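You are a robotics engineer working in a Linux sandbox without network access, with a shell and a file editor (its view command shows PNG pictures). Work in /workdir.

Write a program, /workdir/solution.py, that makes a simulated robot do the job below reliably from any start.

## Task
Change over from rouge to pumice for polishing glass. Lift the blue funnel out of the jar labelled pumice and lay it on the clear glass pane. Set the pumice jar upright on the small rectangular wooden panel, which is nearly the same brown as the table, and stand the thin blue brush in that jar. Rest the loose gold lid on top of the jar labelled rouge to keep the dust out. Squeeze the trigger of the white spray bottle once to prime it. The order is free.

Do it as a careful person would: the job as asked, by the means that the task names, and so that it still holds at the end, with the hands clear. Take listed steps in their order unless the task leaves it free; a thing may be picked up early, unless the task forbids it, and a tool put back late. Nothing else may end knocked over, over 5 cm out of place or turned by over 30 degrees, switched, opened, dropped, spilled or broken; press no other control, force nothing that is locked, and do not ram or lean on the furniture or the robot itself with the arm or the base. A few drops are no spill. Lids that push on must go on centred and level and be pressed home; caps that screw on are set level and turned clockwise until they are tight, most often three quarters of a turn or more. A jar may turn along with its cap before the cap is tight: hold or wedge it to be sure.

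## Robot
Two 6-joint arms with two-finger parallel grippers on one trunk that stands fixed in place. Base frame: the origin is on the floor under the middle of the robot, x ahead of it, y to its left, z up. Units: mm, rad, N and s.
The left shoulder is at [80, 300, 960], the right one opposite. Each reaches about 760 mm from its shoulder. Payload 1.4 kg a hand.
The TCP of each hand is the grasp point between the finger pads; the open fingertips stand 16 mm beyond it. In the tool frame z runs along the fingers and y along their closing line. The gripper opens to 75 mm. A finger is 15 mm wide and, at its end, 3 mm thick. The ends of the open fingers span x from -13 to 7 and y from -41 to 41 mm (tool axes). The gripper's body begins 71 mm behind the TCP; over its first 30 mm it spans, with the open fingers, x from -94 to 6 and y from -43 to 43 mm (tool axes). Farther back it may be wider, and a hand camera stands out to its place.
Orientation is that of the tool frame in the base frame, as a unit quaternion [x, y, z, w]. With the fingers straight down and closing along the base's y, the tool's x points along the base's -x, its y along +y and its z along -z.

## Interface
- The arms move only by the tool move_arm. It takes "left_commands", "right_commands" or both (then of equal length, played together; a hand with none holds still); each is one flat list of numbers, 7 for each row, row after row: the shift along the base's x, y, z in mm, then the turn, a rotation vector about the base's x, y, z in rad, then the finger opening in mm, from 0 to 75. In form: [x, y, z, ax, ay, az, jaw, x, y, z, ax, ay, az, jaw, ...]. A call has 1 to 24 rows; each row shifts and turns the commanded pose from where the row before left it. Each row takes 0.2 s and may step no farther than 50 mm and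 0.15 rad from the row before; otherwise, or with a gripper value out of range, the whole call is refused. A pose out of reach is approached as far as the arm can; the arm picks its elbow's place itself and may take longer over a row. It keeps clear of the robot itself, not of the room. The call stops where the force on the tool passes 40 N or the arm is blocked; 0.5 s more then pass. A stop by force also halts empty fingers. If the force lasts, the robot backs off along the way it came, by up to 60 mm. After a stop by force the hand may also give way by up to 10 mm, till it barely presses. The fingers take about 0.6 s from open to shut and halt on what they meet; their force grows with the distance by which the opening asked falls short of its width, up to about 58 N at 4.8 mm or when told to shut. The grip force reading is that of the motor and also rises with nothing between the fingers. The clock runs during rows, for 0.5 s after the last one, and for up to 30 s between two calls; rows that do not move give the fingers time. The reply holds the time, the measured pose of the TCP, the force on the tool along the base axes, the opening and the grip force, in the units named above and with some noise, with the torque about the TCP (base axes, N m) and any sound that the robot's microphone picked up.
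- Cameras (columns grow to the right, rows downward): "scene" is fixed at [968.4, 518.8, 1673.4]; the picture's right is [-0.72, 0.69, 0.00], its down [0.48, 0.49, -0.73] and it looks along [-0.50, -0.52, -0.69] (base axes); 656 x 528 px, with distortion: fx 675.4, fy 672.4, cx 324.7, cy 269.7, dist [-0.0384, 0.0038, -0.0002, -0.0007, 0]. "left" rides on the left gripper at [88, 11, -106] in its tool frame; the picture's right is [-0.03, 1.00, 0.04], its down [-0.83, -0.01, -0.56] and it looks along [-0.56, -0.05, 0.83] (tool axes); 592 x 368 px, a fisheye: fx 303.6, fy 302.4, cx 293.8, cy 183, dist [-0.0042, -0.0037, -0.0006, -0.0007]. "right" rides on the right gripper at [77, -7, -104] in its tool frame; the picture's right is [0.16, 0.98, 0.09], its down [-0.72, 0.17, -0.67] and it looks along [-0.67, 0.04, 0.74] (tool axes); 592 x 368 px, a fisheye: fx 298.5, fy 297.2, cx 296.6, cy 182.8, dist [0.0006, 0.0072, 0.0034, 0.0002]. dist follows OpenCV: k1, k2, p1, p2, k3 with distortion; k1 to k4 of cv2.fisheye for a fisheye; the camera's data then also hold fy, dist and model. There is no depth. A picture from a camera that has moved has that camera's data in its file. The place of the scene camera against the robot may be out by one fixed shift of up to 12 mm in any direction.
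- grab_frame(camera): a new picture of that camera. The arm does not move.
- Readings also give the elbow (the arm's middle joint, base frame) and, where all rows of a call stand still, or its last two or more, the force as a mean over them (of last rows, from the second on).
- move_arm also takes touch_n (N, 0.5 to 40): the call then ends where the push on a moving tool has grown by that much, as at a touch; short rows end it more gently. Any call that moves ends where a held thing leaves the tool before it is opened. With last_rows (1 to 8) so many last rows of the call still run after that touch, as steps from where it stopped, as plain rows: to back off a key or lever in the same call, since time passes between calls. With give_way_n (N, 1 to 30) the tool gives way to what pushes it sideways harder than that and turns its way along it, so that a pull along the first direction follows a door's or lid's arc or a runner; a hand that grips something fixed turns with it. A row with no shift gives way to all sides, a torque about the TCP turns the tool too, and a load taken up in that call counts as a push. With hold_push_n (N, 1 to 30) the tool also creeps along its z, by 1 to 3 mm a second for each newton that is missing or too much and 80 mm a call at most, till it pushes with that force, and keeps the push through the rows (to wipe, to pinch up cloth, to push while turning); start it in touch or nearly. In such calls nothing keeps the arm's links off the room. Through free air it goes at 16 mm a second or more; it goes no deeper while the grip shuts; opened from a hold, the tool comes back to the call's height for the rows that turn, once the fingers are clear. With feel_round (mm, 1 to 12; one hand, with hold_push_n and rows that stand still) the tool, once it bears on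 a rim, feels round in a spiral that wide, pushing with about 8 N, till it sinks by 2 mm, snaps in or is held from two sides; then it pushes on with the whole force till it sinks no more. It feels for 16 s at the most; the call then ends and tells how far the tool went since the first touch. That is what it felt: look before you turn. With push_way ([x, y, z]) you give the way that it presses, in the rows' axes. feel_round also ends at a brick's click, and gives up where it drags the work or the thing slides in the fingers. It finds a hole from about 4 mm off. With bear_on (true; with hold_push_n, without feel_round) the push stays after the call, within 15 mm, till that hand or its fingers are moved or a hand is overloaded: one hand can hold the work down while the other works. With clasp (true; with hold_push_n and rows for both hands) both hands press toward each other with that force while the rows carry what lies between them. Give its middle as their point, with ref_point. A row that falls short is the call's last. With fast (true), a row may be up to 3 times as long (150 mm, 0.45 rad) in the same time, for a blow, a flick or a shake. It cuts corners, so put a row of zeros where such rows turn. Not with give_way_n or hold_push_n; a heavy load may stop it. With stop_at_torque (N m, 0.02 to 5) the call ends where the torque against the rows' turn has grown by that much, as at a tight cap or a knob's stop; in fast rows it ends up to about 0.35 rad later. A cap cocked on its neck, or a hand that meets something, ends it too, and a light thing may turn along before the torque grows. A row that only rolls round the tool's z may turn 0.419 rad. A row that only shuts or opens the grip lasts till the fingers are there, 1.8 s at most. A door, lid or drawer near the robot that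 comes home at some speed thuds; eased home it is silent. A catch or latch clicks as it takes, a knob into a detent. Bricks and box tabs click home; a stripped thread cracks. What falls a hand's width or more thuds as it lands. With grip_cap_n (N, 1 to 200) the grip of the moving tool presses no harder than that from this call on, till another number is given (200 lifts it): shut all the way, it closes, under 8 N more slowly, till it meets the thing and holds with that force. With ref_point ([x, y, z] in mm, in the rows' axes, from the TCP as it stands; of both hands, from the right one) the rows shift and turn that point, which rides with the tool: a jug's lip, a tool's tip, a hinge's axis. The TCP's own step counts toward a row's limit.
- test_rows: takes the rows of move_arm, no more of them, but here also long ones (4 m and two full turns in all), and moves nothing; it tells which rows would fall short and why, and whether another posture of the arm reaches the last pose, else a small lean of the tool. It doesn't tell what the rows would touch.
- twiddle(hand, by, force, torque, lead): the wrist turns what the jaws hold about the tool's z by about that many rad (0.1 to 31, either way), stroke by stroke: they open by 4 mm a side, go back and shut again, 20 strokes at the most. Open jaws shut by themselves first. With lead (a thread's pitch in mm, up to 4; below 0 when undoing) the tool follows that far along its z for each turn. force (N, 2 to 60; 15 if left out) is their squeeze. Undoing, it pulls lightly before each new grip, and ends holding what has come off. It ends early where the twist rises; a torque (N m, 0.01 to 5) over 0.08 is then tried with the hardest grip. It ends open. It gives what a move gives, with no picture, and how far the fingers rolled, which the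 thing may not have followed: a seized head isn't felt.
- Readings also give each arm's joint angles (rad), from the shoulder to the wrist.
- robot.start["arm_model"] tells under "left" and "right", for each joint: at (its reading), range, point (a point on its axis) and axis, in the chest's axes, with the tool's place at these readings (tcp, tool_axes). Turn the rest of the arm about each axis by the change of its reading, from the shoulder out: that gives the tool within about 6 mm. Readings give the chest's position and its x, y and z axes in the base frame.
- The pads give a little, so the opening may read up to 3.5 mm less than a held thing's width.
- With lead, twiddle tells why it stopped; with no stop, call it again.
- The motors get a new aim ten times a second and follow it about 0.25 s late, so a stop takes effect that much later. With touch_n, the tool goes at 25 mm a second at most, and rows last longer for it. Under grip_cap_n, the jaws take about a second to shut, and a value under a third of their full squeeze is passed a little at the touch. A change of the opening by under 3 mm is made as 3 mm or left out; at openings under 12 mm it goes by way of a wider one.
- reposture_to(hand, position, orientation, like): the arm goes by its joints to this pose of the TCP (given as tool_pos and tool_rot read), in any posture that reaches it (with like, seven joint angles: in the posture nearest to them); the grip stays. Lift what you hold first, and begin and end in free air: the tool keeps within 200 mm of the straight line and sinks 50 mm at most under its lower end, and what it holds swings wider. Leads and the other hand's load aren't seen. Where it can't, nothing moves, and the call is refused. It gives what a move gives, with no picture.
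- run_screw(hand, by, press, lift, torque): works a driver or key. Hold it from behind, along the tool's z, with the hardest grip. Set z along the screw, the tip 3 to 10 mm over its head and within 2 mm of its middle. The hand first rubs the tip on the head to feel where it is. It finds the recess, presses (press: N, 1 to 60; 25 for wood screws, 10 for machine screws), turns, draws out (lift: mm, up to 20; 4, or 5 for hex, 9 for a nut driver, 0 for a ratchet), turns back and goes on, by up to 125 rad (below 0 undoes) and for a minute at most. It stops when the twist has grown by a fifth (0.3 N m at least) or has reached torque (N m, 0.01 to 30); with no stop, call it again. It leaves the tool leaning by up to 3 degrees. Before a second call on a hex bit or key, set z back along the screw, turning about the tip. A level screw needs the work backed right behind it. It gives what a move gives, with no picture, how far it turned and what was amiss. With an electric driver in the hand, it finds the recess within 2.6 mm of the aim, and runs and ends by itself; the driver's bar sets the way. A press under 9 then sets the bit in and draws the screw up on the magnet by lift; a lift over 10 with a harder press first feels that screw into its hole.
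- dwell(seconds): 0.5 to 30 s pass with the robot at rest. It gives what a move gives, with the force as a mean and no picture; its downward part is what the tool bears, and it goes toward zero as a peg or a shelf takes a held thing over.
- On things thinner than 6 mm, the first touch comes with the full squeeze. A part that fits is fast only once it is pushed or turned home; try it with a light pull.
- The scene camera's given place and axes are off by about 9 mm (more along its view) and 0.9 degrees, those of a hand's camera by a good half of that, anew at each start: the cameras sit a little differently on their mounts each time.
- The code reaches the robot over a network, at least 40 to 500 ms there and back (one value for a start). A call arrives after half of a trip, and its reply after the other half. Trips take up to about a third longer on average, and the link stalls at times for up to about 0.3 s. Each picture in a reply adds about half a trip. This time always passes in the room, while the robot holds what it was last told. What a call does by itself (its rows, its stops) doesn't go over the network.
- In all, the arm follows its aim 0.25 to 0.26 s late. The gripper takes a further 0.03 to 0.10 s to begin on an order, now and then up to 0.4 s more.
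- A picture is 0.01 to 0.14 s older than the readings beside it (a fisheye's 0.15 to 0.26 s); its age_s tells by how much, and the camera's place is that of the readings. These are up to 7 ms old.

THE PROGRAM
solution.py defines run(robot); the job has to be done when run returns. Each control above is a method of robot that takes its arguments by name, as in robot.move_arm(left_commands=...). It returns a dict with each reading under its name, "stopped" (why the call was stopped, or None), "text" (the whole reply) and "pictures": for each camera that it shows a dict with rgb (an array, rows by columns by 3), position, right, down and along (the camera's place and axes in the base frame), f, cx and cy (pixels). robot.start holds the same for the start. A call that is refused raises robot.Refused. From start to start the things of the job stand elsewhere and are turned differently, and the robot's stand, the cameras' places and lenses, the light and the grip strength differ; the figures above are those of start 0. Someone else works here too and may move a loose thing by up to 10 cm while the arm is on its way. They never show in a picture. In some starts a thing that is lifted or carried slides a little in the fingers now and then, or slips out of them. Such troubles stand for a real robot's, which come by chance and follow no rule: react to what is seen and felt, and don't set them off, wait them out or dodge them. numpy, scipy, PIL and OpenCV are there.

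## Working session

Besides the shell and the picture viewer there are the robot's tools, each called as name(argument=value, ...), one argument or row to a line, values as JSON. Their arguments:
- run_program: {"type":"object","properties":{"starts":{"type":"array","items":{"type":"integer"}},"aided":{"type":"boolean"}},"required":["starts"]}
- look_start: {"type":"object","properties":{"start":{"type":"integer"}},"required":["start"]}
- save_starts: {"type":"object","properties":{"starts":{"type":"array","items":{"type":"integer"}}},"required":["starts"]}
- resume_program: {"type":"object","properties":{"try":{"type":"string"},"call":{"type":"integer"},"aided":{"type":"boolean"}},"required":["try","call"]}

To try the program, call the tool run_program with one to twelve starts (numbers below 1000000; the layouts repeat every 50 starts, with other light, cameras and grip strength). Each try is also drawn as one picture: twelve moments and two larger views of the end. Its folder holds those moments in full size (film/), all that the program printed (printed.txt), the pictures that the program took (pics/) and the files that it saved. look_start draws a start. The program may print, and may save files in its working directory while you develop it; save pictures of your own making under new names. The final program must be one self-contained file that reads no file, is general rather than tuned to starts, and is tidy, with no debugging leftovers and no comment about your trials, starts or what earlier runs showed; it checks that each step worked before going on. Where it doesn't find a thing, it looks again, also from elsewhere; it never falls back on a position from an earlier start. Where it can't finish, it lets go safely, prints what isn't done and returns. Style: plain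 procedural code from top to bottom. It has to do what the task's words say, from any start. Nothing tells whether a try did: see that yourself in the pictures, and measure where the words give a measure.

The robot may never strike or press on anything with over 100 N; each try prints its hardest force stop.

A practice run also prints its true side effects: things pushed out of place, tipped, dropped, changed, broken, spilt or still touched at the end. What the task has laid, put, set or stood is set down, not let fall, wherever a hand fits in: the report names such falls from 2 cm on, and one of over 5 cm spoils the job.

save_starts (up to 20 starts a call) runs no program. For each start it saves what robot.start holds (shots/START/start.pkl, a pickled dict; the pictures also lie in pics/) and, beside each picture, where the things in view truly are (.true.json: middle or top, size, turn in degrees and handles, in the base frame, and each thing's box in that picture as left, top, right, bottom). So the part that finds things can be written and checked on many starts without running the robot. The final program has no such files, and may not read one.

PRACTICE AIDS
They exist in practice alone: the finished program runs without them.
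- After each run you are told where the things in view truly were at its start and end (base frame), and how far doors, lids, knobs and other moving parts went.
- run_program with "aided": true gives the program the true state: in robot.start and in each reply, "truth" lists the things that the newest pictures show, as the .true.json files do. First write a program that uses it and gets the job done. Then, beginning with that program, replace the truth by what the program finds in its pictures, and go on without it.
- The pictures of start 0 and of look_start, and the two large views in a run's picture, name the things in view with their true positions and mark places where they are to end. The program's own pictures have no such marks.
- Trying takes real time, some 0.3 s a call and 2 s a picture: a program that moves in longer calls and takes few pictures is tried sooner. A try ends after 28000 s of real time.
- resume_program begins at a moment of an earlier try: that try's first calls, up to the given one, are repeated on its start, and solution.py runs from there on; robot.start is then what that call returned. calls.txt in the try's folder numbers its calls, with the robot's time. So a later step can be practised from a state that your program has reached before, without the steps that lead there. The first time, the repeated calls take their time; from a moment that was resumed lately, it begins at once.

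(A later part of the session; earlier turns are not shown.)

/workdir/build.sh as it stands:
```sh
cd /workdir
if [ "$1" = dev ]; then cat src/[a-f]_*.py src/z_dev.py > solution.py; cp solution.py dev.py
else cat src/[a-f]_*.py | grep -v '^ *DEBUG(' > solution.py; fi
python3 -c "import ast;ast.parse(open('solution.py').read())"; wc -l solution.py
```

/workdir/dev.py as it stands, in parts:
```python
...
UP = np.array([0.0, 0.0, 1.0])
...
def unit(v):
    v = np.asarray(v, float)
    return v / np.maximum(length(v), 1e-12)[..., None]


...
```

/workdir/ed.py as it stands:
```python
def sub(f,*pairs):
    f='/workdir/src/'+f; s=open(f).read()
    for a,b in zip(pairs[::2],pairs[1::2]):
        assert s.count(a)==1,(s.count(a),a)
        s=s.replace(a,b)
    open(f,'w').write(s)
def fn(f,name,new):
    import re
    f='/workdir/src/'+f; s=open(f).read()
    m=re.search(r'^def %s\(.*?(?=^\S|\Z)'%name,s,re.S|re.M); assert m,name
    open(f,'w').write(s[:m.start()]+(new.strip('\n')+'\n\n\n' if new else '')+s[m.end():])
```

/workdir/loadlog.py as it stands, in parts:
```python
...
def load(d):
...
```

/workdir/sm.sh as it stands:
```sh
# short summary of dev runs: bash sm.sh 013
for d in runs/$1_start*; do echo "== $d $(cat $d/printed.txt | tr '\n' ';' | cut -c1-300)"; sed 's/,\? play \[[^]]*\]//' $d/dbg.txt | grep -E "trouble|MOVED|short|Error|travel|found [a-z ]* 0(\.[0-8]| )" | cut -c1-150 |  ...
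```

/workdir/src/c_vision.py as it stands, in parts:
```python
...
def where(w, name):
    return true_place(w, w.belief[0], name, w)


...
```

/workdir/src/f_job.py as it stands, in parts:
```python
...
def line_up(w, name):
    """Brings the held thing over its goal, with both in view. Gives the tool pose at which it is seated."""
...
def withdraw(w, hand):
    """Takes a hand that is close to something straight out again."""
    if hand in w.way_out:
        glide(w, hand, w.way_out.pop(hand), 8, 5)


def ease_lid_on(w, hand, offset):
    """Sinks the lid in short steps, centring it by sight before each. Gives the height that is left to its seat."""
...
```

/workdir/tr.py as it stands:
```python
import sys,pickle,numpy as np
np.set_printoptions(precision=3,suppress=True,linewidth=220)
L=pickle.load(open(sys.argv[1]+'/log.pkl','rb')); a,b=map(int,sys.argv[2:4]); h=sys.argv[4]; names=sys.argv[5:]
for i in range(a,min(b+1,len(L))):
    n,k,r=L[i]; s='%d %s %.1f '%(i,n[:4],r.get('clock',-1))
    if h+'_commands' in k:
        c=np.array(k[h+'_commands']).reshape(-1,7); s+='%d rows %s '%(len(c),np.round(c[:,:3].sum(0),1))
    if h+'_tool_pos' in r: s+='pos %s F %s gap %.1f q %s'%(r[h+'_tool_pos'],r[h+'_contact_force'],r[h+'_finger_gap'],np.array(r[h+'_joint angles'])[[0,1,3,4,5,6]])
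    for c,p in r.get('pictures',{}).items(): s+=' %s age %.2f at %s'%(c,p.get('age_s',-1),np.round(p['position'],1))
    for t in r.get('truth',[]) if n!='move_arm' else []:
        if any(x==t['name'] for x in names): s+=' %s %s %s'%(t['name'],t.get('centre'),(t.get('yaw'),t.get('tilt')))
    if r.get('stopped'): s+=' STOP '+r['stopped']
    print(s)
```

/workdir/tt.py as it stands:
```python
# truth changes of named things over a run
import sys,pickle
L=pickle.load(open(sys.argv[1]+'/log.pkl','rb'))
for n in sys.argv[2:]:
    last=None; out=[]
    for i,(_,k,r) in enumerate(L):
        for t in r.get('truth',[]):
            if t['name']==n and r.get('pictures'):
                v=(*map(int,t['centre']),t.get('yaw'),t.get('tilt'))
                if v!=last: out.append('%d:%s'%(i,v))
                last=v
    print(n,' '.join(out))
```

```bash
cd /workdir && cat v/o1.txt v/o2.txt
```

```text
013_start10 rouge 1.34>1.35 d1; lid 2.53>2.53 d0; brush 2.50>2.50 d0; pane 1.64>1.63 d1; panel 1.76>1.77 d0
013_start11 rouge 2.28>2.28 d0; lid 3.12>3.11 d0; brush 2.70>2.70 d1; pane 1.90>1.89 d0; panel 2.33>2.34 d0
013_start3 rouge 1.70>1.70 d1; lid 2.84>2.85 d1; brush 2.01>2.00 d1; pane 0.92>0.92 d1; panel 1.42>1.42 d1
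013_start6 rouge 1.33>1.32 d1; lid 2.61>2.60 d1; brush 2.57>2.58 d1; pane 1.25>1.25 d1; panel 2.14>2.14 d1
013_start8 rouge 1.97>1.98 d0; lid 3.28>3.28 d0; brush 2.38>2.38 d0; pane 2.01>2.02 d0; panel 1.95>1.95 d0
013_start9 rouge 1.44>1.43 d1; lid 2.38>2.32 d1; brush 2.76>2.71 d1; pane 1.57>1.56 d1; panel 2.13>2.12 d1
014_start12 rouge 1.26>1.28 d1; lid 2.84>2.83 d0; brush 2.52>2.51 d0; pane 1.80>1.80 d0; panel 2.12>2.12 d1
014_start13 rouge 1.55>1.47 d3; lid 2.97>2.95 d2; brush 2.39>2.36 d3; pane 1.31>1.30 d4; panel 2.66>2.65 d3
014_start14 rouge 1.84>1.91 d3; lid 2.27>2.29 d3; brush 2.27>2.31 d3; pane 1.88>1.89 d4; panel 2.27>2.26 d3
014_start15 rouge 2.74>2.74 d0; lid 3.07>3.08 d1; brush 2.41>2.39 d1; pane 2.24>2.24 d0; panel 2.29>2.30 d0
014_start16 rouge 2.06>2.06 d1; lid 2.14>2.16 d1; brush 2.67>2.68 d1; pane 1.58>1.57 d1; panel 1.81>1.81 d1
014_start17 rouge 2.44>2.43 d5; lid 2.63>2.63 d5; brush 2.85>2.85 d3; pane 1.54>1.53 d4; panel 1.78>1.79 d4
014_start18 rouge 1.95>1.96 d0; lid 2.87>2.86 d0; brush 2.70>2.68 d0; pane 2.20>2.20 d0; panel 2.47>2.48 d0
014_start19 rouge 1.59>1.59 d2; lid 2.48>2.50 d2; brush 2.46>2.49 d2; pane 1.37>1.38 d2; panel 1.75>1.76 d2
014_start51 rouge 1.87>1.89 d1; lid 2.97>2.98 d0; brush 2.46>2.43 d0; pane 1.09>1.14 d2; panel 1.87>1.87 d1
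014_start54 rouge 2.20>2.19 d1; lid 2.95>2.95 d1; brush 2.97>2.97 d1; pane 1.74>1.73 d1; panel 2.30>2.31 d1
```

run_program(
  starts=[13,15,54,100,101,102],
  aided=true,
)

```text
start 13: the program ran to its end; ended at 339 s after 205 calls; force stops 0; side effects: none; picture: runs/018_start13/film.png
truly, at the start (base frame, mm): spray bottle trigger middle [599.0, -289.0, 1106.0], turned to -0.0 degrees (shut 0.0, open 20.0); funnel middle [573.0, 2.0, 970.0], turned -90.0 degrees; spare glass pane middle [759.0, 146.0, 884.0], turned -103.0 degrees; jar of pumice middle [573.0, 12.0, 920.0], turned -90.0 degrees; spare floor panel middle [626.0, 269.0, 886.0], turned -154.0 degrees; art brush middle [435.0, 143.0, 886.0], turned -104.0 degrees; lid middle [466.0, -265.0, 889.0], turned -140.0 degrees; jar of rouge middle [458.0, -27.0, 920.0], turned 155.0 degrees; spray bottle middle [615.0, -322.0, 1016.0], turned -64.0 degrees; spares drawer middle [579.0, 422.0, 742.0], slid to 0.0 (shut 0.0, open 330.0); open tin of wax middle [490.0, 571.0, 891.0], turned -90.0 degrees; cloth drawer middle [581.0, -118.0, 742.0], slid to 0.0 (shut 0.0, open 330.0); rubber stamp middle [670.0, -440.0, 920.0], turned -105.0 degrees; sponge middle [690.0, -126.0, 897.0]; brass title plate middle [700.0, 492.0, 884.0], turned -93.0 degrees
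truly, at the end (base frame, mm): spray bottle trigger middle [597.0, -288.0, 1106.0], turned to -0.0 degrees (shut 0.0, open 20.0); funnel middle [764.0, 137.0, 949.0], turned -73.0 degrees; spare glass pane middle [759.0, 146.0, 884.0], turned -103.0 degrees; jar of pumice middle [631.0, 270.0, 930.0], turned -63.0 degrees; spare floor panel middle [626.0, 269.0, 886.0], turned -154.0 degrees; art brush middle [656.0, 270.0, 997.0], turned -179.0 degrees; lid middle [457.0, -28.0, 958.0], turned -116.0 degrees; jar of rouge middle [457.0, -28.0, 920.0], turned 155.0 degrees; open tin of wax middle [490.0, 571.0, 891.0], turned -90.0 degrees; spray bottle middle [613.0, -321.0, 1016.0], turned -64.0 degrees
truly, parts that move: spray bottle trigger turns from 0 (shut) to 20 (open) degrees: -0 at the start, -0 to 20 on the way, -0 at the end; spares drawer slides from 0 (shut) to 330 (open) mm: 0 at the start, 0 to 0 on the way, 0 at the end; cloth drawer slides from 0 (shut) to 330 (open) mm: 0 at the start, 0 to 0 on the way, 0 at the end; zero button slides from 0 (shut) to 4 (open) mm: -0 at the start, -0 to -0 on the way, -0 at the end; model lamp switch turns from 0 (shut) to 48 (open) degrees: 48 at the start, 48 to 48 on the way, 48 at the end; speed dial turns from 0 (shut) to 90 (open) degrees: 0 at the start, 0 to 0 on the way, 0 at the end; stop button slides from 0 (shut) to 4 (open) mm: -0 at the start, -0 to -0 on the way, -0 at the end; start button slides from 0 (shut) to 4 (open) mm: -0 at the start, -0 to -0 on the way, -0 at the end

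start 15: the program ran to its end; ended at 497 s after 520 calls; force stops 0; side effects: none; picture: runs/018_start15/film.png
truly, at the start (base frame, mm): spray bottle trigger middle [489.0, -87.0, 1096.0], turned to -0.0 degrees (shut 0.0, open 20.0); funnel middle [552.0, 135.0, 960.0], turned -89.0 degrees; spare glass pane middle [741.0, 166.0, 874.0], turned 72.0 degrees; jar of pumice middle [552.0, 145.0, 910.0], turned -89.0 degrees; spare floor panel middle [547.0, 427.0, 876.0], turned -93.0 degrees; art brush middle [489.0, 248.0, 876.0], turned 10.0 degrees; lid middle [428.0, -131.0, 879.0], turned -72.0 degrees; jar of rouge middle [392.0, 59.0, 910.0], turned -22.0 degrees; spray bottle middle [518.0, -109.0, 1006.0], turned -37.0 degrees; rubber stamp middle [647.0, -204.0, 910.0], turned -133.0 degrees; spares drawer middle [552.0, 555.0, 732.0], slid to 0.0 (shut 0.0, open 330.0); cloth drawer middle [563.0, 15.0, 732.0], slid to 0.0 (shut 0.0, open 330.0); open tin of wax middle [461.0, 703.0, 881.0], turned -89.0 degrees; index card middle [750.0, -312.0, 873.0], turned -89.0 degrees
truly, at the end (base frame, mm): spray bottle trigger middle [487.0, -82.0, 1097.0], turned to -0.0 degrees (shut 0.0, open 20.0); funnel middle [744.0, 154.0, 939.0], turned -83.0 degrees; spare glass pane middle [741.0, 166.0, 874.0], turned 72.0 degrees; jar of pumice middle [551.0, 429.0, 920.0], turned -57.0 degrees; spare floor panel middle [547.0, 427.0, 876.0], turned -93.0 degrees; art brush middle [576.0, 436.0, 987.0], turned 16.0 degrees; lid middle [391.0, 58.0, 948.0], turned -55.0 degrees; jar of rouge middle [391.0, 58.0, 910.0], turned -18.0 degrees; open tin of wax middle [461.0, 703.0, 881.0], turned -89.0 degrees; spray bottle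 middle [515.0, -106.0, 1006.0], turned -40.0 degrees
truly, parts that move: spray bottle trigger turns from 0 (shut) to 20 (open) degrees: -0 at the start, -0 to 20 on the way, -0 at the end; spares drawer slides from 0 (shut) to 330 (open) mm: 0 at the start, 0 to 0 on the way, 0 at the end; cloth drawer slides from 0 (shut) to 330 (open) mm: 0 at the start, 0 to 0 on the way, 0 at the end; model lamp switch turns from 0 (shut) to 48 (open) degrees: 48 at the start, 48 to 48 on the way, 48 at the end; speed dial turns from 0 (shut) to 90 (open) degrees: 0 at the start, 0 to 0 on the way, 0 at the end; zero button slides from 0 (shut) to 4 (open) mm: -0 at the start, -0 to -0 on the way, -0 at the end; stop button slides from 0 (shut) to 4 (open) mm: -0 at the start, -0 to -0 on the way, -0 at the end; start button slides from 0 (shut) to 4 (open) mm: -0 at the start, -0 to -0 on the way, -0 at the end

start 54: the program ran to its end; ended at 309 s after 211 calls; force stops 0; side effects: none; picture: runs/018_start54/film.png
truly, at the start (base frame, mm): spray bottle trigger middle [636.0, -224.0, 1114.0], turned to -0.0 degrees (shut 0.0, open 20.0); funnel middle [598.0, 61.0, 977.0], turned -92.0 degrees; spare glass pane middle [794.0, 70.0, 891.0], turned -148.0 degrees; jar of pumice middle [599.0, 71.0, 928.0], turned -92.0 degrees; spare floor panel middle [719.0, 251.0, 894.0], turned 103.0 degrees; art brush middle [503.0, 171.0, 894.0], turned 3.0 degrees; lid middle [457.0, -206.0, 896.0], turned -129.0 degrees; jar of rouge middle [461.0, -91.0, 928.0], turned -116.0 degrees; spray bottle middle [608.0, -247.0, 1024.0], turned -141.0 degrees; spares drawer middle [624.0, 480.0, 750.0], slid to 0.0 (shut 0.0, open 330.0); cloth drawer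 middle [601.0, -59.0, 750.0], slid to 0.0 (shut 0.0, open 330.0); open tin of wax middle [543.0, 634.0, 899.0], turned -92.0 degrees
truly, at the end (base frame, mm): spray bottle trigger middle [632.0, -221.0, 1114.0], turned to -0.0 degrees (shut 0.0, open 20.0); funnel middle [778.0, 63.0, 956.0], turned -90.0 degrees; spare glass pane middle [794.0, 70.0, 891.0], turned -148.0 degrees; jar of pumice middle [719.0, 252.0, 938.0], turned -75.0 degrees; spare floor panel middle [719.0, 251.0, 894.0], turned 103.0 degrees; art brush middle [742.0, 240.0, 1005.0], turned -25.0 degrees; lid middle [459.0, -93.0, 966.0], turned -114.0 degrees; jar of rouge middle [459.0, -93.0, 928.0], turned -116.0 degrees; spray bottle middle [605.0, -246.0, 1024.0], turned -137.0 degrees; open tin of wax middle [543.0, 634.0, 899.0], turned -92.0 degrees; rubber stamp middle [633.0, -342.0, 928.0], turned -59.0 degrees
truly, parts that move: spray bottle trigger turns from 0 (shut) to 20 (open) degrees: -0 at the start, -0 to 20 on the way, -0 at the end; spares drawer slides from 0 (shut) to 330 (open) mm: 0 at the start, 0 to 0 on the way, 0 at the end; cloth drawer slides from 0 (shut) to 330 (open) mm: 0 at the start, 0 to 0 on the way, 0 at the end; model lamp switch turns from 0 (shut) to 48 (open) degrees: 48 at the start, 48 to 48 on the way, 48 at the end; zero button slides from 0 (shut) to 4 (open) mm: -0 at the start, -0 to -0 on the way, -0 at the end; stop button slides from 0 (shut) to 4 (open) mm: -0 at the start, -0 to -0 on the way, -0 at the end; speed dial turns from 0 (shut) to 90 (open) degrees: 0 at the start, 0 to 0 on the way, 0 at the end; start button slides from 0 (shut) to 4 (open) mm: -0 at the start, -0 to -0 on the way, -0 at the end

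start 100: the program ran to its end; ended at 336 s after 209 calls; force stops 0; side effects: none; picture: runs/018_start100/film.png
truly, at the start (base frame, mm): spray bottle trigger middle [627.0, -275.0, 1105.0], turned to -0.0 degrees (shut 0.0, open 20.0); funnel middle [572.0, -18.0, 968.0], turned -88.0 degrees; spare glass pane middle [734.0, 19.0, 882.0], turned 15.0 degrees; jar of pumice middle [572.0, -8.0, 919.0], turned -88.0 degrees; spare floor panel middle [584.0, 260.0, 885.0], turned 17.0 degrees; art brush middle [421.0, 260.0, 885.0], turned 80.0 degrees; lid middle [471.0, -293.0, 887.0], turned -120.0 degrees; jar of rouge middle [519.0, -156.0, 919.0], turned -66.0 degrees; open tin of wax middle [474.0, 549.0, 890.0], turned -88.0 degrees; spares drawer middle [567.0, 402.0, 741.0], slid to 0.0 (shut 0.0, open 330.0); spray bottle middle [611.0, -308.0, 1015.0], turned -116.0 degrees; cloth drawer middle [584.0, -138.0, 741.0], slid to 0.0 (shut 0.0, open 330.0); rubber stamp middle [659.0, -434.0, 919.0], turned -56.0 degrees; brass title plate middle [687.0, 476.0, 882.0], turned -91.0 degrees
truly, at the end (base frame, mm): spray bottle trigger middle [626.0, -275.0, 1105.0], turned to -0.0 degrees (shut 0.0, open 20.0); funnel middle [733.0, 11.0, 947.0], turned -79.0 degrees; spare glass pane middle [734.0, 19.0, 882.0], turned 15.0 degrees; jar of pumice middle [588.0, 259.0, 929.0], turned -62.0 degrees; spare floor panel middle [584.0, 260.0, 885.0], turned 17.0 degrees; art brush middle [613.0, 259.0, 995.0], turned 180.0 degrees; lid middle [519.0, -155.0, 957.0], turned -103.0 degrees; jar of rouge middle [519.0, -155.0, 919.0], turned -66.0 degrees; open tin of wax middle [474.0, 549.0, 890.0], turned -88.0 degrees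; spray bottle middle [610.0, -308.0, 1015.0], turned -116.0 degrees
truly, parts that move: spray bottle trigger turns from 0 (shut) to 20 (open) degrees: -0 at the start, -0 to 20 on the way, -0 at the end; spares drawer slides from 0 (shut) to 330 (open) mm: 0 at the start, 0 to 0 on the way, 0 at the end; cloth drawer slides from 0 (shut) to 330 (open) mm: 0 at the start, 0 to 0 on the way, 0 at the end; zero button slides from 0 (shut) to 4 (open) mm: -0 at the start, -0 to -0 on the way, -0 at the end; stop button slides from 0 (shut) to 4 (open) mm: -0 at the start, -0 to -0 on the way, -0 at the end; start button slides from 0 (shut) to 4 (open) mm: -0 at the start, -0 to -0 on the way, -0 at the end; speed dial turns from 0 (shut) to 90 (open) degrees: 0 at the start, 0 to 0 on the way, 0 at the end; mains switch turns from 0 (shut) to 48 (open) degrees: 48 at the start, 48 to 48 on the way, 48 at the end

start 101: the program ran to its end; ended at 353 s after 205 calls; force stops 0; side effects: none; picture: runs/018_start101/film.png
truly, at the start (base frame, mm): spray bottle trigger middle [547.0, -173.0, 1102.0], turned to -0.0 degrees (shut 0.0, open 20.0); funnel middle [544.0, 49.0, 966.0], turned -96.0 degrees; spare glass pane middle [698.0, 145.0, 880.0], turned -9.0 degrees; jar of pumice middle [545.0, 59.0, 916.0], turned -96.0 degrees; spare floor panel middle [521.0, 193.0, 882.0], turned -81.0 degrees; art brush middle [420.0, 175.0, 882.0], turned -104.0 degrees; lid middle [402.0, -210.0, 885.0], turned -78.0 degrees; jar of rouge middle [463.0, -90.0, 916.0], turned -126.0 degrees; spares drawer middle [599.0, 466.0, 738.0], slid to 0.0 (shut 0.0, open 330.0); open tin of wax middle [528.0, 625.0, 887.0], turned -96.0 degrees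; spray bottle middle [566.0, -205.0, 1012.0], turned -59.0 degrees; rubber stamp middle [616.0, -311.0, 916.0], turned -117.0 degrees
truly, at the end (base frame, mm): spray bottle trigger middle [546.0, -173.0, 1102.0], turned to -0.0 degrees (shut 0.0, open 20.0); funnel middle [703.0, 132.0, 945.0], turned -85.0 degrees; spare glass pane middle [698.0, 145.0, 880.0], turned -9.0 degrees; jar of pumice middle [524.0, 193.0, 926.0], turned -97.0 degrees; spare floor panel middle [521.0, 193.0, 882.0], turned -81.0 degrees; art brush middle [549.0, 192.0, 993.0], turned 177.0 degrees; lid middle [461.0, -91.0, 954.0], turned -66.0 degrees; jar of rouge middle [461.0, -91.0, 916.0], turned -126.0 degrees; spray bottle middle [565.0, -205.0, 1012.0], turned -58.0 degrees; open tin of wax middle [528.0, 625.0, 887.0], turned -96.0 degrees; rubber stamp middle [616.0, -311.0, 916.0], turned -117.0 degrees
truly, parts that move: spray bottle trigger turns from 0 (shut) to 20 (open) degrees: -0 at the start, -0 to 20 on the way, -0 at the end; spares drawer slides from 0 (shut) to 330 (open) mm: 0 at the start, 0 to 0 on the way, 0 at the end; cloth drawer slides from 0 (shut) to 330 (open) mm: 0 at the start, 0 to 0 on the way, 0 at the end; model lamp switch turns from 0 (shut) to 48 (open) degrees: 48 at the start, 48 to 48 on the way, 48 at the end; zero button slides from 0 (shut) to 4 (open) mm: -0 at the start, -0 to -0 on the way, -0 at the end; speed dial turns from 0 (shut) to 90 (open) degrees: 0 at the start, 0 to 0 on the way, 0 at the end; stop button slides from 0 (shut) to 4 (open) mm: -0 at the start, -0 to -0 on the way, -0 at the end; start button slides from 0 (shut) to 4 (open) mm: -0 at the start, -0 to -0 on the way, -0 at the end

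start 102: the program ran to its end; ended at 330 s after 239 calls; force stops 0; side effects: none; picture: runs/018_start102/film.png
truly, at the start (base frame, mm): spray bottle trigger middle [598.0, -191.0, 1097.0], turned to -0.0 degrees (shut 0.0, open 20.0); funnel middle [586.0, 75.0, 960.0], turned -92.0 degrees; spare glass pane middle [788.0, 102.0, 874.0], turned -90.0 degrees; jar of pumice middle [586.0, 85.0, 911.0], turned -92.0 degrees; spare floor panel middle [670.0, 275.0, 877.0], turned -33.0 degrees; art brush middle [453.0, 329.0, 877.0], turned 104.0 degrees; lid middle [463.0, -184.0, 879.0], turned -69.0 degrees; jar of rouge middle [554.0, -46.0, 911.0], turned 82.0 degrees; spray bottle middle [587.0, -226.0, 1007.0], turned -107.0 degrees; rubber stamp middle [680.0, -343.0, 911.0], turned -147.0 degrees; spares drawer middle [608.0, 494.0, 733.0], slid to 0.0 (shut 0.0, open 330.0); open tin of wax middle [526.0, 647.0, 882.0], turned -92.0 degrees; cloth drawer middle [590.0, -46.0, 733.0], slid to 0.0 (shut 0.0, open 330.0); sponge middle [674.0, -71.0, 888.0]
truly, at the end (base frame, mm): spray bottle trigger middle [597.0, -191.0, 1097.0], turned to -0.0 degrees (shut 0.0, open 20.0); funnel middle [790.0, 92.0, 939.0], turned -85.0 degrees; spare glass pane middle [788.0, 102.0, 874.0], turned -90.0 degrees; jar of pumice middle [677.0, 274.0, 921.0], turned -73.0 degrees; spare floor panel middle [671.0, 275.0, 877.0], turned -33.0 degrees; art brush middle [702.0, 271.0, 988.0], turned 175.0 degrees; lid middle [556.0, -46.0, 949.0], turned -57.0 degrees; jar of rouge middle [556.0, -46.0, 911.0], turned 82.0 degrees; spray bottle middle [587.0, -226.0, 1007.0], turned -107.0 degrees; open tin of wax middle [526.0,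 647.0, 882.0], turned -92.0 degrees
truly, parts that move: spray bottle trigger turns from 0 (shut) to 20 (open) degrees: -0 at the start, -0 to 20 on the way, -0 at the end; spares drawer slides from 0 (shut) to 330 (open) mm: 0 at the start, 0 to 0 on the way, 0 at the end; cloth drawer slides from 0 (shut) to 330 (open) mm: 0 at the start, 0 to 0 on the way, 0 at the end; model lamp switch turns from 0 (shut) to 48 (open) degrees: 48 at the start, 48 to 48 on the way, 48 at the end; zero button slides from 0 (shut) to 4 (open) mm: -0 at the start, -0 to -0 on the way, -0 at the end; stop button slides from 0 (shut) to 4 (open) mm: -0 at the start, -0 to -0 on the way, -0 at the end; speed dial turns from 0 (shut) to 90 (open) degrees: 0 at the start, 0 to 0 on the way, 0 at the end; start button slides from 0 (shut) to 4 (open) mm: -0 at the start, -0 to -0 on the way, -0 at the end
```

```bash
cd /workdir && bash sm.sh 018
```

```text
== runs/018_start100 
lid 0.28; bottle 51.40; funnel 2.12; pumice 0.02; brush 1.61; cpu 130.51; ease 12
== runs/018_start101 
      saw PUMICE JAR -0.20 [467.0 76.3 0.01] MOVED 0.20
lid -0.08; bottle 52.10; funnel 0.41; pumice -1.69; brush -0.14; cpu 129.30; ease 13
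== runs/018_start102 
      saw BRUSH 0.14 [702.6 272.5 113.8] MOVED 0.47
lid 1.00; bottle 52.50; funnel -2.01; pumice 0.38; brush -0.20; cpu 132.38; ease 26
== runs/018_start13 
      saw BRUSH -0.12 [480.5 228.8 4.7] MOVED 0.31
      saw BRUSH 0.06 [661.8 265.4 115.1] MOVED 0.50
lid 0.54; bottle 52.00; funnel -1.03; pumice -2.18; brush 0.22; cpu 127.67; ease 12
== runs/018_start15 
      saw LID 0.35 [5.2 0.08 16.9], ROUGE JAR 0.31 [391.2 62.4 0.10] MOVED 0.41
      saw BRUSH 0.17 [574.4 443.0 115.0] MOVED 0.57
lid 11.90; bottle 49.90; funnel 0.31; pumice -1.81; brush -0.25; cpu 166.77; ease 163
== runs/018_start54 
 81 glide short right [0.14 -0.94 1.9 -0.00 -0.01 -0.00]
      saw rouge jar -0.06, BRUSH -0.01 [741.7 241.5 115.5] MOVED 0.47
lid 0.70; bottle 49.40; funnel -3.29; pumice -0.95; brush -1.14; cpu 126.43; ease 13
```

```bash
cd /workdir && sed 's/,\? play \[[^]]*\]//' runs/018_start15/dbg.txt | grep -v "^      saw" | cut -c1-120 | awk '/seated lid/{print; exit} /ease/{n++; if(n<26||n%6==0)print; next} {print}' | sed -n '6,200p'; python3 tt.py runs/018_start101 "jar of pumice" | cut -c1-300; sed 's/,\? play \[[^]]*\]//' runs/018_start101/dbg.txt | grep -A8 "grip pumice" | cut -c1-150 | head -14
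```

```text
 17 grip lid 0.08 right [0.43 0.24 1.7 0.61 0.02 -0.04]
 29 lower [10.0 8.8 8.7 6.7 3.0 1.9]
 30 shut lid 46.40
 32 line up lid [-35.8 189.4 54.3 -0.00 -0.00 0.39]
 34 line up lid [-2.2 0.51 -13.9 -0.01 0.03 -0.00]
 36 ease [0.30 0.68 -35.5] tilt 0.3 true [1, 1, -33] 1
 38 ease [1.6 0.77 -32.9] tilt 0.5 true [1, 0, -31] 1
 40 ease [0.78 0.05 -29.9] tilt 0.5 true [0, -1, -28] 1
 42 ease [0.73 -0.04 -28.3] tilt 0.7 true [0, -1, -27] 1
 44 ease [0.87 0.10 -25.7] tilt 0.8 true [0, -1, -24] 1
 46 ease [0.49 -0.19 -22.5] tilt 0.8 true [0, -1, -21] 1
 48 ease [0.33 -0.38 -20.2] tilt 0.7 true [-1, -2, -19] 1
 50 ease [0.58 -0.00 -17.6] tilt 0.7 true [-1, -2, -16] 1
 52 ease [0.78 0.01 -14.9] tilt 0.8 true [-1, -2, -13] 1
 54 ease [0.16 -0.52 -13.1] tilt 0.7 true [-1, -2, -11] 1
 56 ease [-0.09 -1.0 -10.7] tilt 0.5 true [-1, -2, -9] 1
 58 ease [-0.59 -1.4 -10.2] tilt 0.2 true [-1, -3, -9] 1
 60 ease [-0.91 -1.9 -10.3] tilt 0.3 true [-2, -3, -9] 1
 62 ease [-0.95 -2.2 -10.5] tilt 0.3 true [-2, -3, -9] 1
 64 ease [-1.1 -2.3 -10.5] tilt 0.5 true [-2, -3, -9] 0
 66 ease [-1.2 -2.4 -10.5] tilt 0.8 true [-2, -3, -9] 0
 68 ease [-0.69 -1.9 -10.7] tilt 1.0 true [-2, -3, -9] 0
 70 ease [0.02 -1.0 -10.7] tilt 1.1 true [-1, -2, -9] 0
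 72 ease [0.24 -0.79 -10.8] tilt 1.2 true [-1, -2, -9] 0
 74 ease [0.20 -0.82 -10.7] tilt 0.8 true [-1, -2, -9] 0
 76 ease [0.43 -0.53 -10.7] tilt 1.2 true [-1, -2, -9] 0
 78 ease [0.19 -0.94 -10.7] tilt 1.5 true [-1, -2, -9] 0
 80 ease [0.14 -0.62 -10.7] tilt 1.4 true [-2, -2, -9] 0
 82 ease [0.07 -0.65 -10.9] tilt 1.3 true [-2, -3, -9] 0
 84 line up lid [1.9 5.5 2.1 0.03 -0.06 0.01]
 87 line up lid [-3.0 -0.74 0.80 -0.01 0.02 0.00]
 89 ease [-0.83 -0.17 -29.9] tilt 1.1 true [-1, -1, -29] 1
 99 ease [0.91 -0.25 -21.7] tilt 0.6 true [0, -1, -20] 1
111 ease [0.36 -0.79 -10.9] tilt 0.5 true [-1, -2, -9] 1
123 ease [-0.60 -1.7 -11.2] tilt 1.8 true [-2, -3, -9] 1
135 ease [-1.3 -0.61 -11.1] tilt 2.3 true [-2, -1, -9] 1
147 line up lid [-0.97 -0.54 -1.3 0.03 -0.02 -0.00]
150 line up lid [-2.0 -0.35 0.48 -0.00 0.01 0.00]
151 ease [-2.3 -0.63 -29.8] tilt 0.4 true [-2, 0, -28] 1
163 ease [0.02 -0.70 -18.1] tilt 0.3 true [-1, -1, -16] 1
175 ease [0.43 -0.21 -10.3] tilt 0.6 true [-1, -1, -8] 2
181 line up lid [0.86 1.2 1.3 0.04 -0.04 0.00]
184 line up lid [-1.0 -1.6 -0.13 0.00 0.00 0.00]
191 ease [0.13 0.40 -24.0] tilt 0.6 true [-1, 0, -22] 1
203 ease [0.59 1.7 -13.2] tilt 0.8 true [-2, 0, -11] 1
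215 ease [-0.35 -0.50 -11.5] tilt 1.1 true [-3, -3, -9] 1
227 ease [0.76 0.47 -11.8] tilt 2.6 true [-1, -1, -9] 2
233 line up lid [1.9 -0.08 1.2 0.01 -0.02 -0.00]
234 line up lid [2.6 -0.21 1.4 0.01 -0.01 -0.01]
242 ease [-2.0 -1.1 -26.5] tilt 0.3 true [-1, -2, -25] 1
254 ease [0.01 1.6 -12.3] tilt 0.5 true [0, 0, -10] 2
266 ease [-2.2 -1.6 -11.3] tilt 0.4 true [-3, -4, -9] 1
278 ease [-0.77 -1.3 -11.4] tilt 1.7 true [-1, -3, -9] 1
288 line up lid [2.6 1.8 0.15 0.03 -0.03 -0.00]
291 line up lid [-0.17 -4.0 2.5 0.01 0.00 -0.01]
293 line up lid [1.1 -1.2 -0.18 0.00 0.01 -0.00]
296 ease [0.25 0.85 -29.5] tilt 0.7 true [-1, 2, -27] 1
308 ease [0.50 0.90 -19.4] tilt 0.7 true [-1, 1, -17] 1
320 ease [-1.9 -1.9 -11.6] tilt 1.9 true [-4, -2, -9] 1
332 ease [-0.43 -0.79 -11.8] tilt 2.0 true [-2, 0, -9] 1
336 line up lid [0.98 -0.03 -2.0 0.03 -0.04 0.00]
339 line up lid [-0.39 -0.17 -1.1 -0.00 0.01 0.00]
348 ease [-0.31 0.10 -25.8] tilt 0.9 true [-1, -1, -23] 0
360 ease [-0.38 0.66 -13.8] tilt 1.0 true [-2, 0, -11] 0
372 ease [-0.45 -0.34 -12.4] tilt 2.6 true [-1, 0, -9] 2
384 ease [-0.67 -0.86 -12.2] tilt 2.4 true [-2, -2, -9] 1
386 seated lid 11.90
jar of pumice 0:(545, 59, 916, -96.0, 0) 127:(468, 73, 916, -113.0, 0) 139:(512, 192, 949, -97.0, 2) 147:(520, 195, 945, -96.0, 1) 162:(524, 193, 926, -97.0, 0)
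125 grip pumice jar 0.14 left [-0.50 0.43 1.5 0.27 0.05 -0.04]
      saw PUMICE JAR -0.20 [467.0 76.3 0.01] MOVED 0.20
127 grip pumice jar 0.14 left [-0.55 0.16 1.8 0.18 0.05 -0.05]
      saw PUMICE JAR 0.26 [467.0 76.1 0.01]
      saw PUMICE JAR 0.17 [466.8 75.9 -0.01]
135 shut pumice jar 55.10
137 line up pumice jar [54.4 120.2 3.8 -0.01 -0.01 0.28]
      saw PUMICE JAR 0.07 [33.9 -0.48 31.4], PANEL 0.25 [520.8 195.8 0.12]
      saw PUMICE JAR 0.06 [34.4 -0.51 30.1], PANEL 0.34 [521.0 195.7 0.11]
141 line up pumice jar [7.5 0.98 -0.82 -0.02 -0.06 0.01]
      saw PUMICE JAR 0.04 [35.0 -0.54 31.0], PANEL 0.22 [521.1 195.2 0.13]
```

```bash
cd /workdir && cat > eb.py <<'E'
# lid seating: vision bias (estimate - truth, ahead/aside) in first try, and which try seated
import sys,re,glob,pickle,numpy as np
from scipy.spatial.transform import Rotation as R
B=[]
for d in sorted(sum((glob.glob('runs/%s_start*'%n) for n in sys.argv[1:]),[])):
    L=pickle.load(open(d+'/log.pkl','rb')); t=open(d+'/dbg.txt').read().split('seated lid')[0]; hand=re.findall(r'grip lid \S+ (\w+)',t)[-1]
    tries=[x for x in t.split('line up lid') if ' ease ' in x]; b=[];z=[]
    for m in re.finditer(r'(\d+) ease \[(.*?)\] tilt \S+ true \[(.*?)\]',tries[0]):
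        e,tr=np.array(m[2].split(),float),np.array(m[3].split(','),float); s=R.from_quat(L[int(m[1])-1][2].get(hand+'_tool_rot') or L[int(m[1])+1][2][hand+'_tool_rot']).as_matrix()[:2,1]; a=np.array([s[1],-s[0]])
        if -25<tr[2]: b.append([(e-tr)[:2]@a-float(__import__('os').environ.get('AH',1.2)),(e-tr)[:2]@s,(e-tr)[2]])
        if -10<=tr[2] and not z: z=[tr[:2]@a,tr[:2]@s]
    if b: B.append(np.mean(b,0)); print(d[5:],np.round(B[-1],1),'true at touch',np.round(z,1),'tries',len(tries))
print(np.mean(B,0),np.std(B,0))
E
python3 eb.py 013 014 015 017 018
```

```text
013_start10 [-2.2  0.2 -1.8] true at touch [ 1.8 -0.8] tries 1
013_start11 [-1.7 -0.1 -0.3] true at touch [1.3 0.4] tries 1
013_start3 [-2.6  0.1 -0.8] true at touch [ 1.2 -0.7] tries 1
013_start6 [-0.9  0.4 -1. ] true at touch [-1.   0.3] tries 1
013_start8 [-2.5  0.  -0.8] true at touch [ 0.9 -0.5] tries 1
013_start9 [-2.1  0.  -1. ] true at touch [0. 0.] tries 1
014_start12 [-1.1  0.1 -1.2] true at touch [-0.6 -0.8] tries 1
014_start13 [-1.9  0.3 -0.3] true at touch [ 0.8 -0.6] tries 1
014_start14 [-1.   0.3 -0.5] true at touch [-0.5 -0.8] tries 1
014_start15 [ 0.7 -0.  -1.6] true at touch [-2.1  0.9] tries 3
014_start16 [-2.   0.2 -0.8] true at touch [1.9 1.1] tries 1
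014_start17 [-1.1  0.3 -1.2] true at touch [ 0.8 -0.6] tries 1
014_start18 [-1.2  0.  -0.1] true at touch [0.5 0.9] tries 1
014_start19 [-1.1 -0.5 -0.6] true at touch [0. 0.] tries 1
014_start51 [-1.1  0.7 -0.7] true at touch [0. 0.] tries 1
014_start54 [-2.  -0.2 -0.9] true at touch [ 0.9 -0.5] tries 1
015_start0 [-2.2  0.5 -0.2] true at touch [0. 0.] tries 7
015_start13 [-2.   0.1  0. ] true at touch [ 0.8 -0.6] tries 1
015_start5 [ 0.1 -0.2 -1.5] true at touch [-0.9  0.5] tries 3
015_start54 [-1.3  0.1 -1.4] true at touch [0. 0.] tries 1
017_start103 [-1.8 -0.2 -0.5] true at touch [1.  0.3] tries 1
017_start110 [-1.7  0.1 -0.9] true at touch [ 0.9 -0.4] tries 1
018_start100 [-0.2  0.4 -1.3] true at touch [-0.3 -1. ] tries 1
018_start101 [-1.7  0.4  0.1] true at touch [0. 0.] tries 1
018_start102 [-0.9  0.1 -1.1] true at touch [ 0.9 -0.5] tries 1
018_start13 [-1.6  0.2 -0.3] true at touch [0. 0.] tries 1
018_start15 [ 0.6 -0.1 -1.6] true at touch [-2.2 -0.5] tries 7
018_start54 [-2.  -0.1 -0.6] true at touch [ 0.9 -0.5] tries 1
[-1.37609692  0.11661017 -0.82275787] [0.83435958 0.2424527  0.50945397]
```

```bash
cd /workdir && sed 's/,\? play \[[^]]*\]//' runs/018_start15/dbg.txt | grep -E "^1(6[5-9]|7[0-9]|80) ease" | cut -c1-80; python3 tr.py runs/018_start15 166 181 right | grep move | cut -c1-110
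```

```text
165 ease [0.82 0.23 -14.7] tilt 0.5 true [0, -1, -12] 1
167 ease [0.50 -0.09 -12.5] tilt 0.5 true [0, -1, -10] 1
169 ease [0.53 -0.11 -10.7] tilt 0.4 true [-1, -1, -8] 1
171 ease [0.51 -0.09 -10.6] tilt 0.4 true [-1, -1, -8] 1
173 ease [0.46 -0.34 -10.4] tilt 0.6 true [-1, -1, -8] 2
175 ease [0.43 -0.21 -10.3] tilt 0.6 true [-1, -1, -8] 2
177 ease [0.85 0.08 -10.4] tilt 1.0 true [-1, -1, -8] 2
179 ease [0.77 -0.02 -10.0] tilt 1.8 true [-1, -1, -8] 3
166 move 185.3 2 rows [ 0.6  0.2 -2.5] pos [390.2, 55.6, 968.7] F [3.2, 2.8, 1.8] gap 46.4 q [ 0.824  0.449  1
168 move 186.6 2 rows [ 0.4 -0.1 -2.5] pos [390.5, 55.8, 967.1] F [3.1, 3.3, 2.3] gap 46.4 q [ 0.824  0.449  1
170 move 187.8 2 rows [ 0.4 -0.1 -2.5] pos [390.9, 55.6, 966.9] F [2.9, 3.5, 2.8] gap 46.4 q [ 0.824  0.447  1
172 move 189.1 2 rows [ 0.4 -0.1 -2.5] pos [390.9, 55.7, 966.7] F [4.7, 3.8, 4.3] gap 46.4 q [ 0.824  0.445  1
174 move 190.4 2 rows [ 0.3 -0.2 -2.5] pos [391.3, 55.4, 966.5] F [3.2, 2.8, 4.1] gap 46.4 q [ 0.822  0.442  1
176 move 191.7 2 rows [ 0.3 -0.2 -2.5] pos [391.6, 55.3, 966.2] F [2.8, 2.8, 4.2] gap 46.4 q [ 0.822  0.435  1
178 move 193.0 2 rows [ 0.6  0.1 -2.5] pos [391.5, 55.4, 965.6] F [1.5, 2.0, 4.6] gap 46.4 q [ 0.822  0.435  1
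180 move 194.2 2 rows [-0.  -0.9 20.7] pos [391.3, 54.9, 980.2] F [0.9, 2.4, 0.1] gap 46.4 q [ 0.819  0.454  1
181 move 195.0 1 rows [-0.1 -0.6  6.1] pos [390.6, 53.7, 984.2] F [2.0, 2.1, 0.7] gap 46.4 q [ 0.82   0.454  1
```

```bash
cd /workdir && python3 - <<'E'
from ed import *
fn('f_job.py','seat_lid','''
def seat_lid(w, hand):
    """Tries to get the lid over the neck, a little nearer or farther each time. Gives the height that is left."""
    for farther in (1.3, 0, 2.4, -1.2, 0.7, -0.6, 3.4, 1.3):
        withdraw(w, hand)
        w.way_out[hand] = line_up(w, 'lid')[0]
        left = ease_lid_on(w, hand, farther * unit(np.cross(where(w, hand)[:3, 1], UP)))
        if left < 4:
            break
    return left
''')
E
bash build.sh dev
```

```text
1508 solution.py
```

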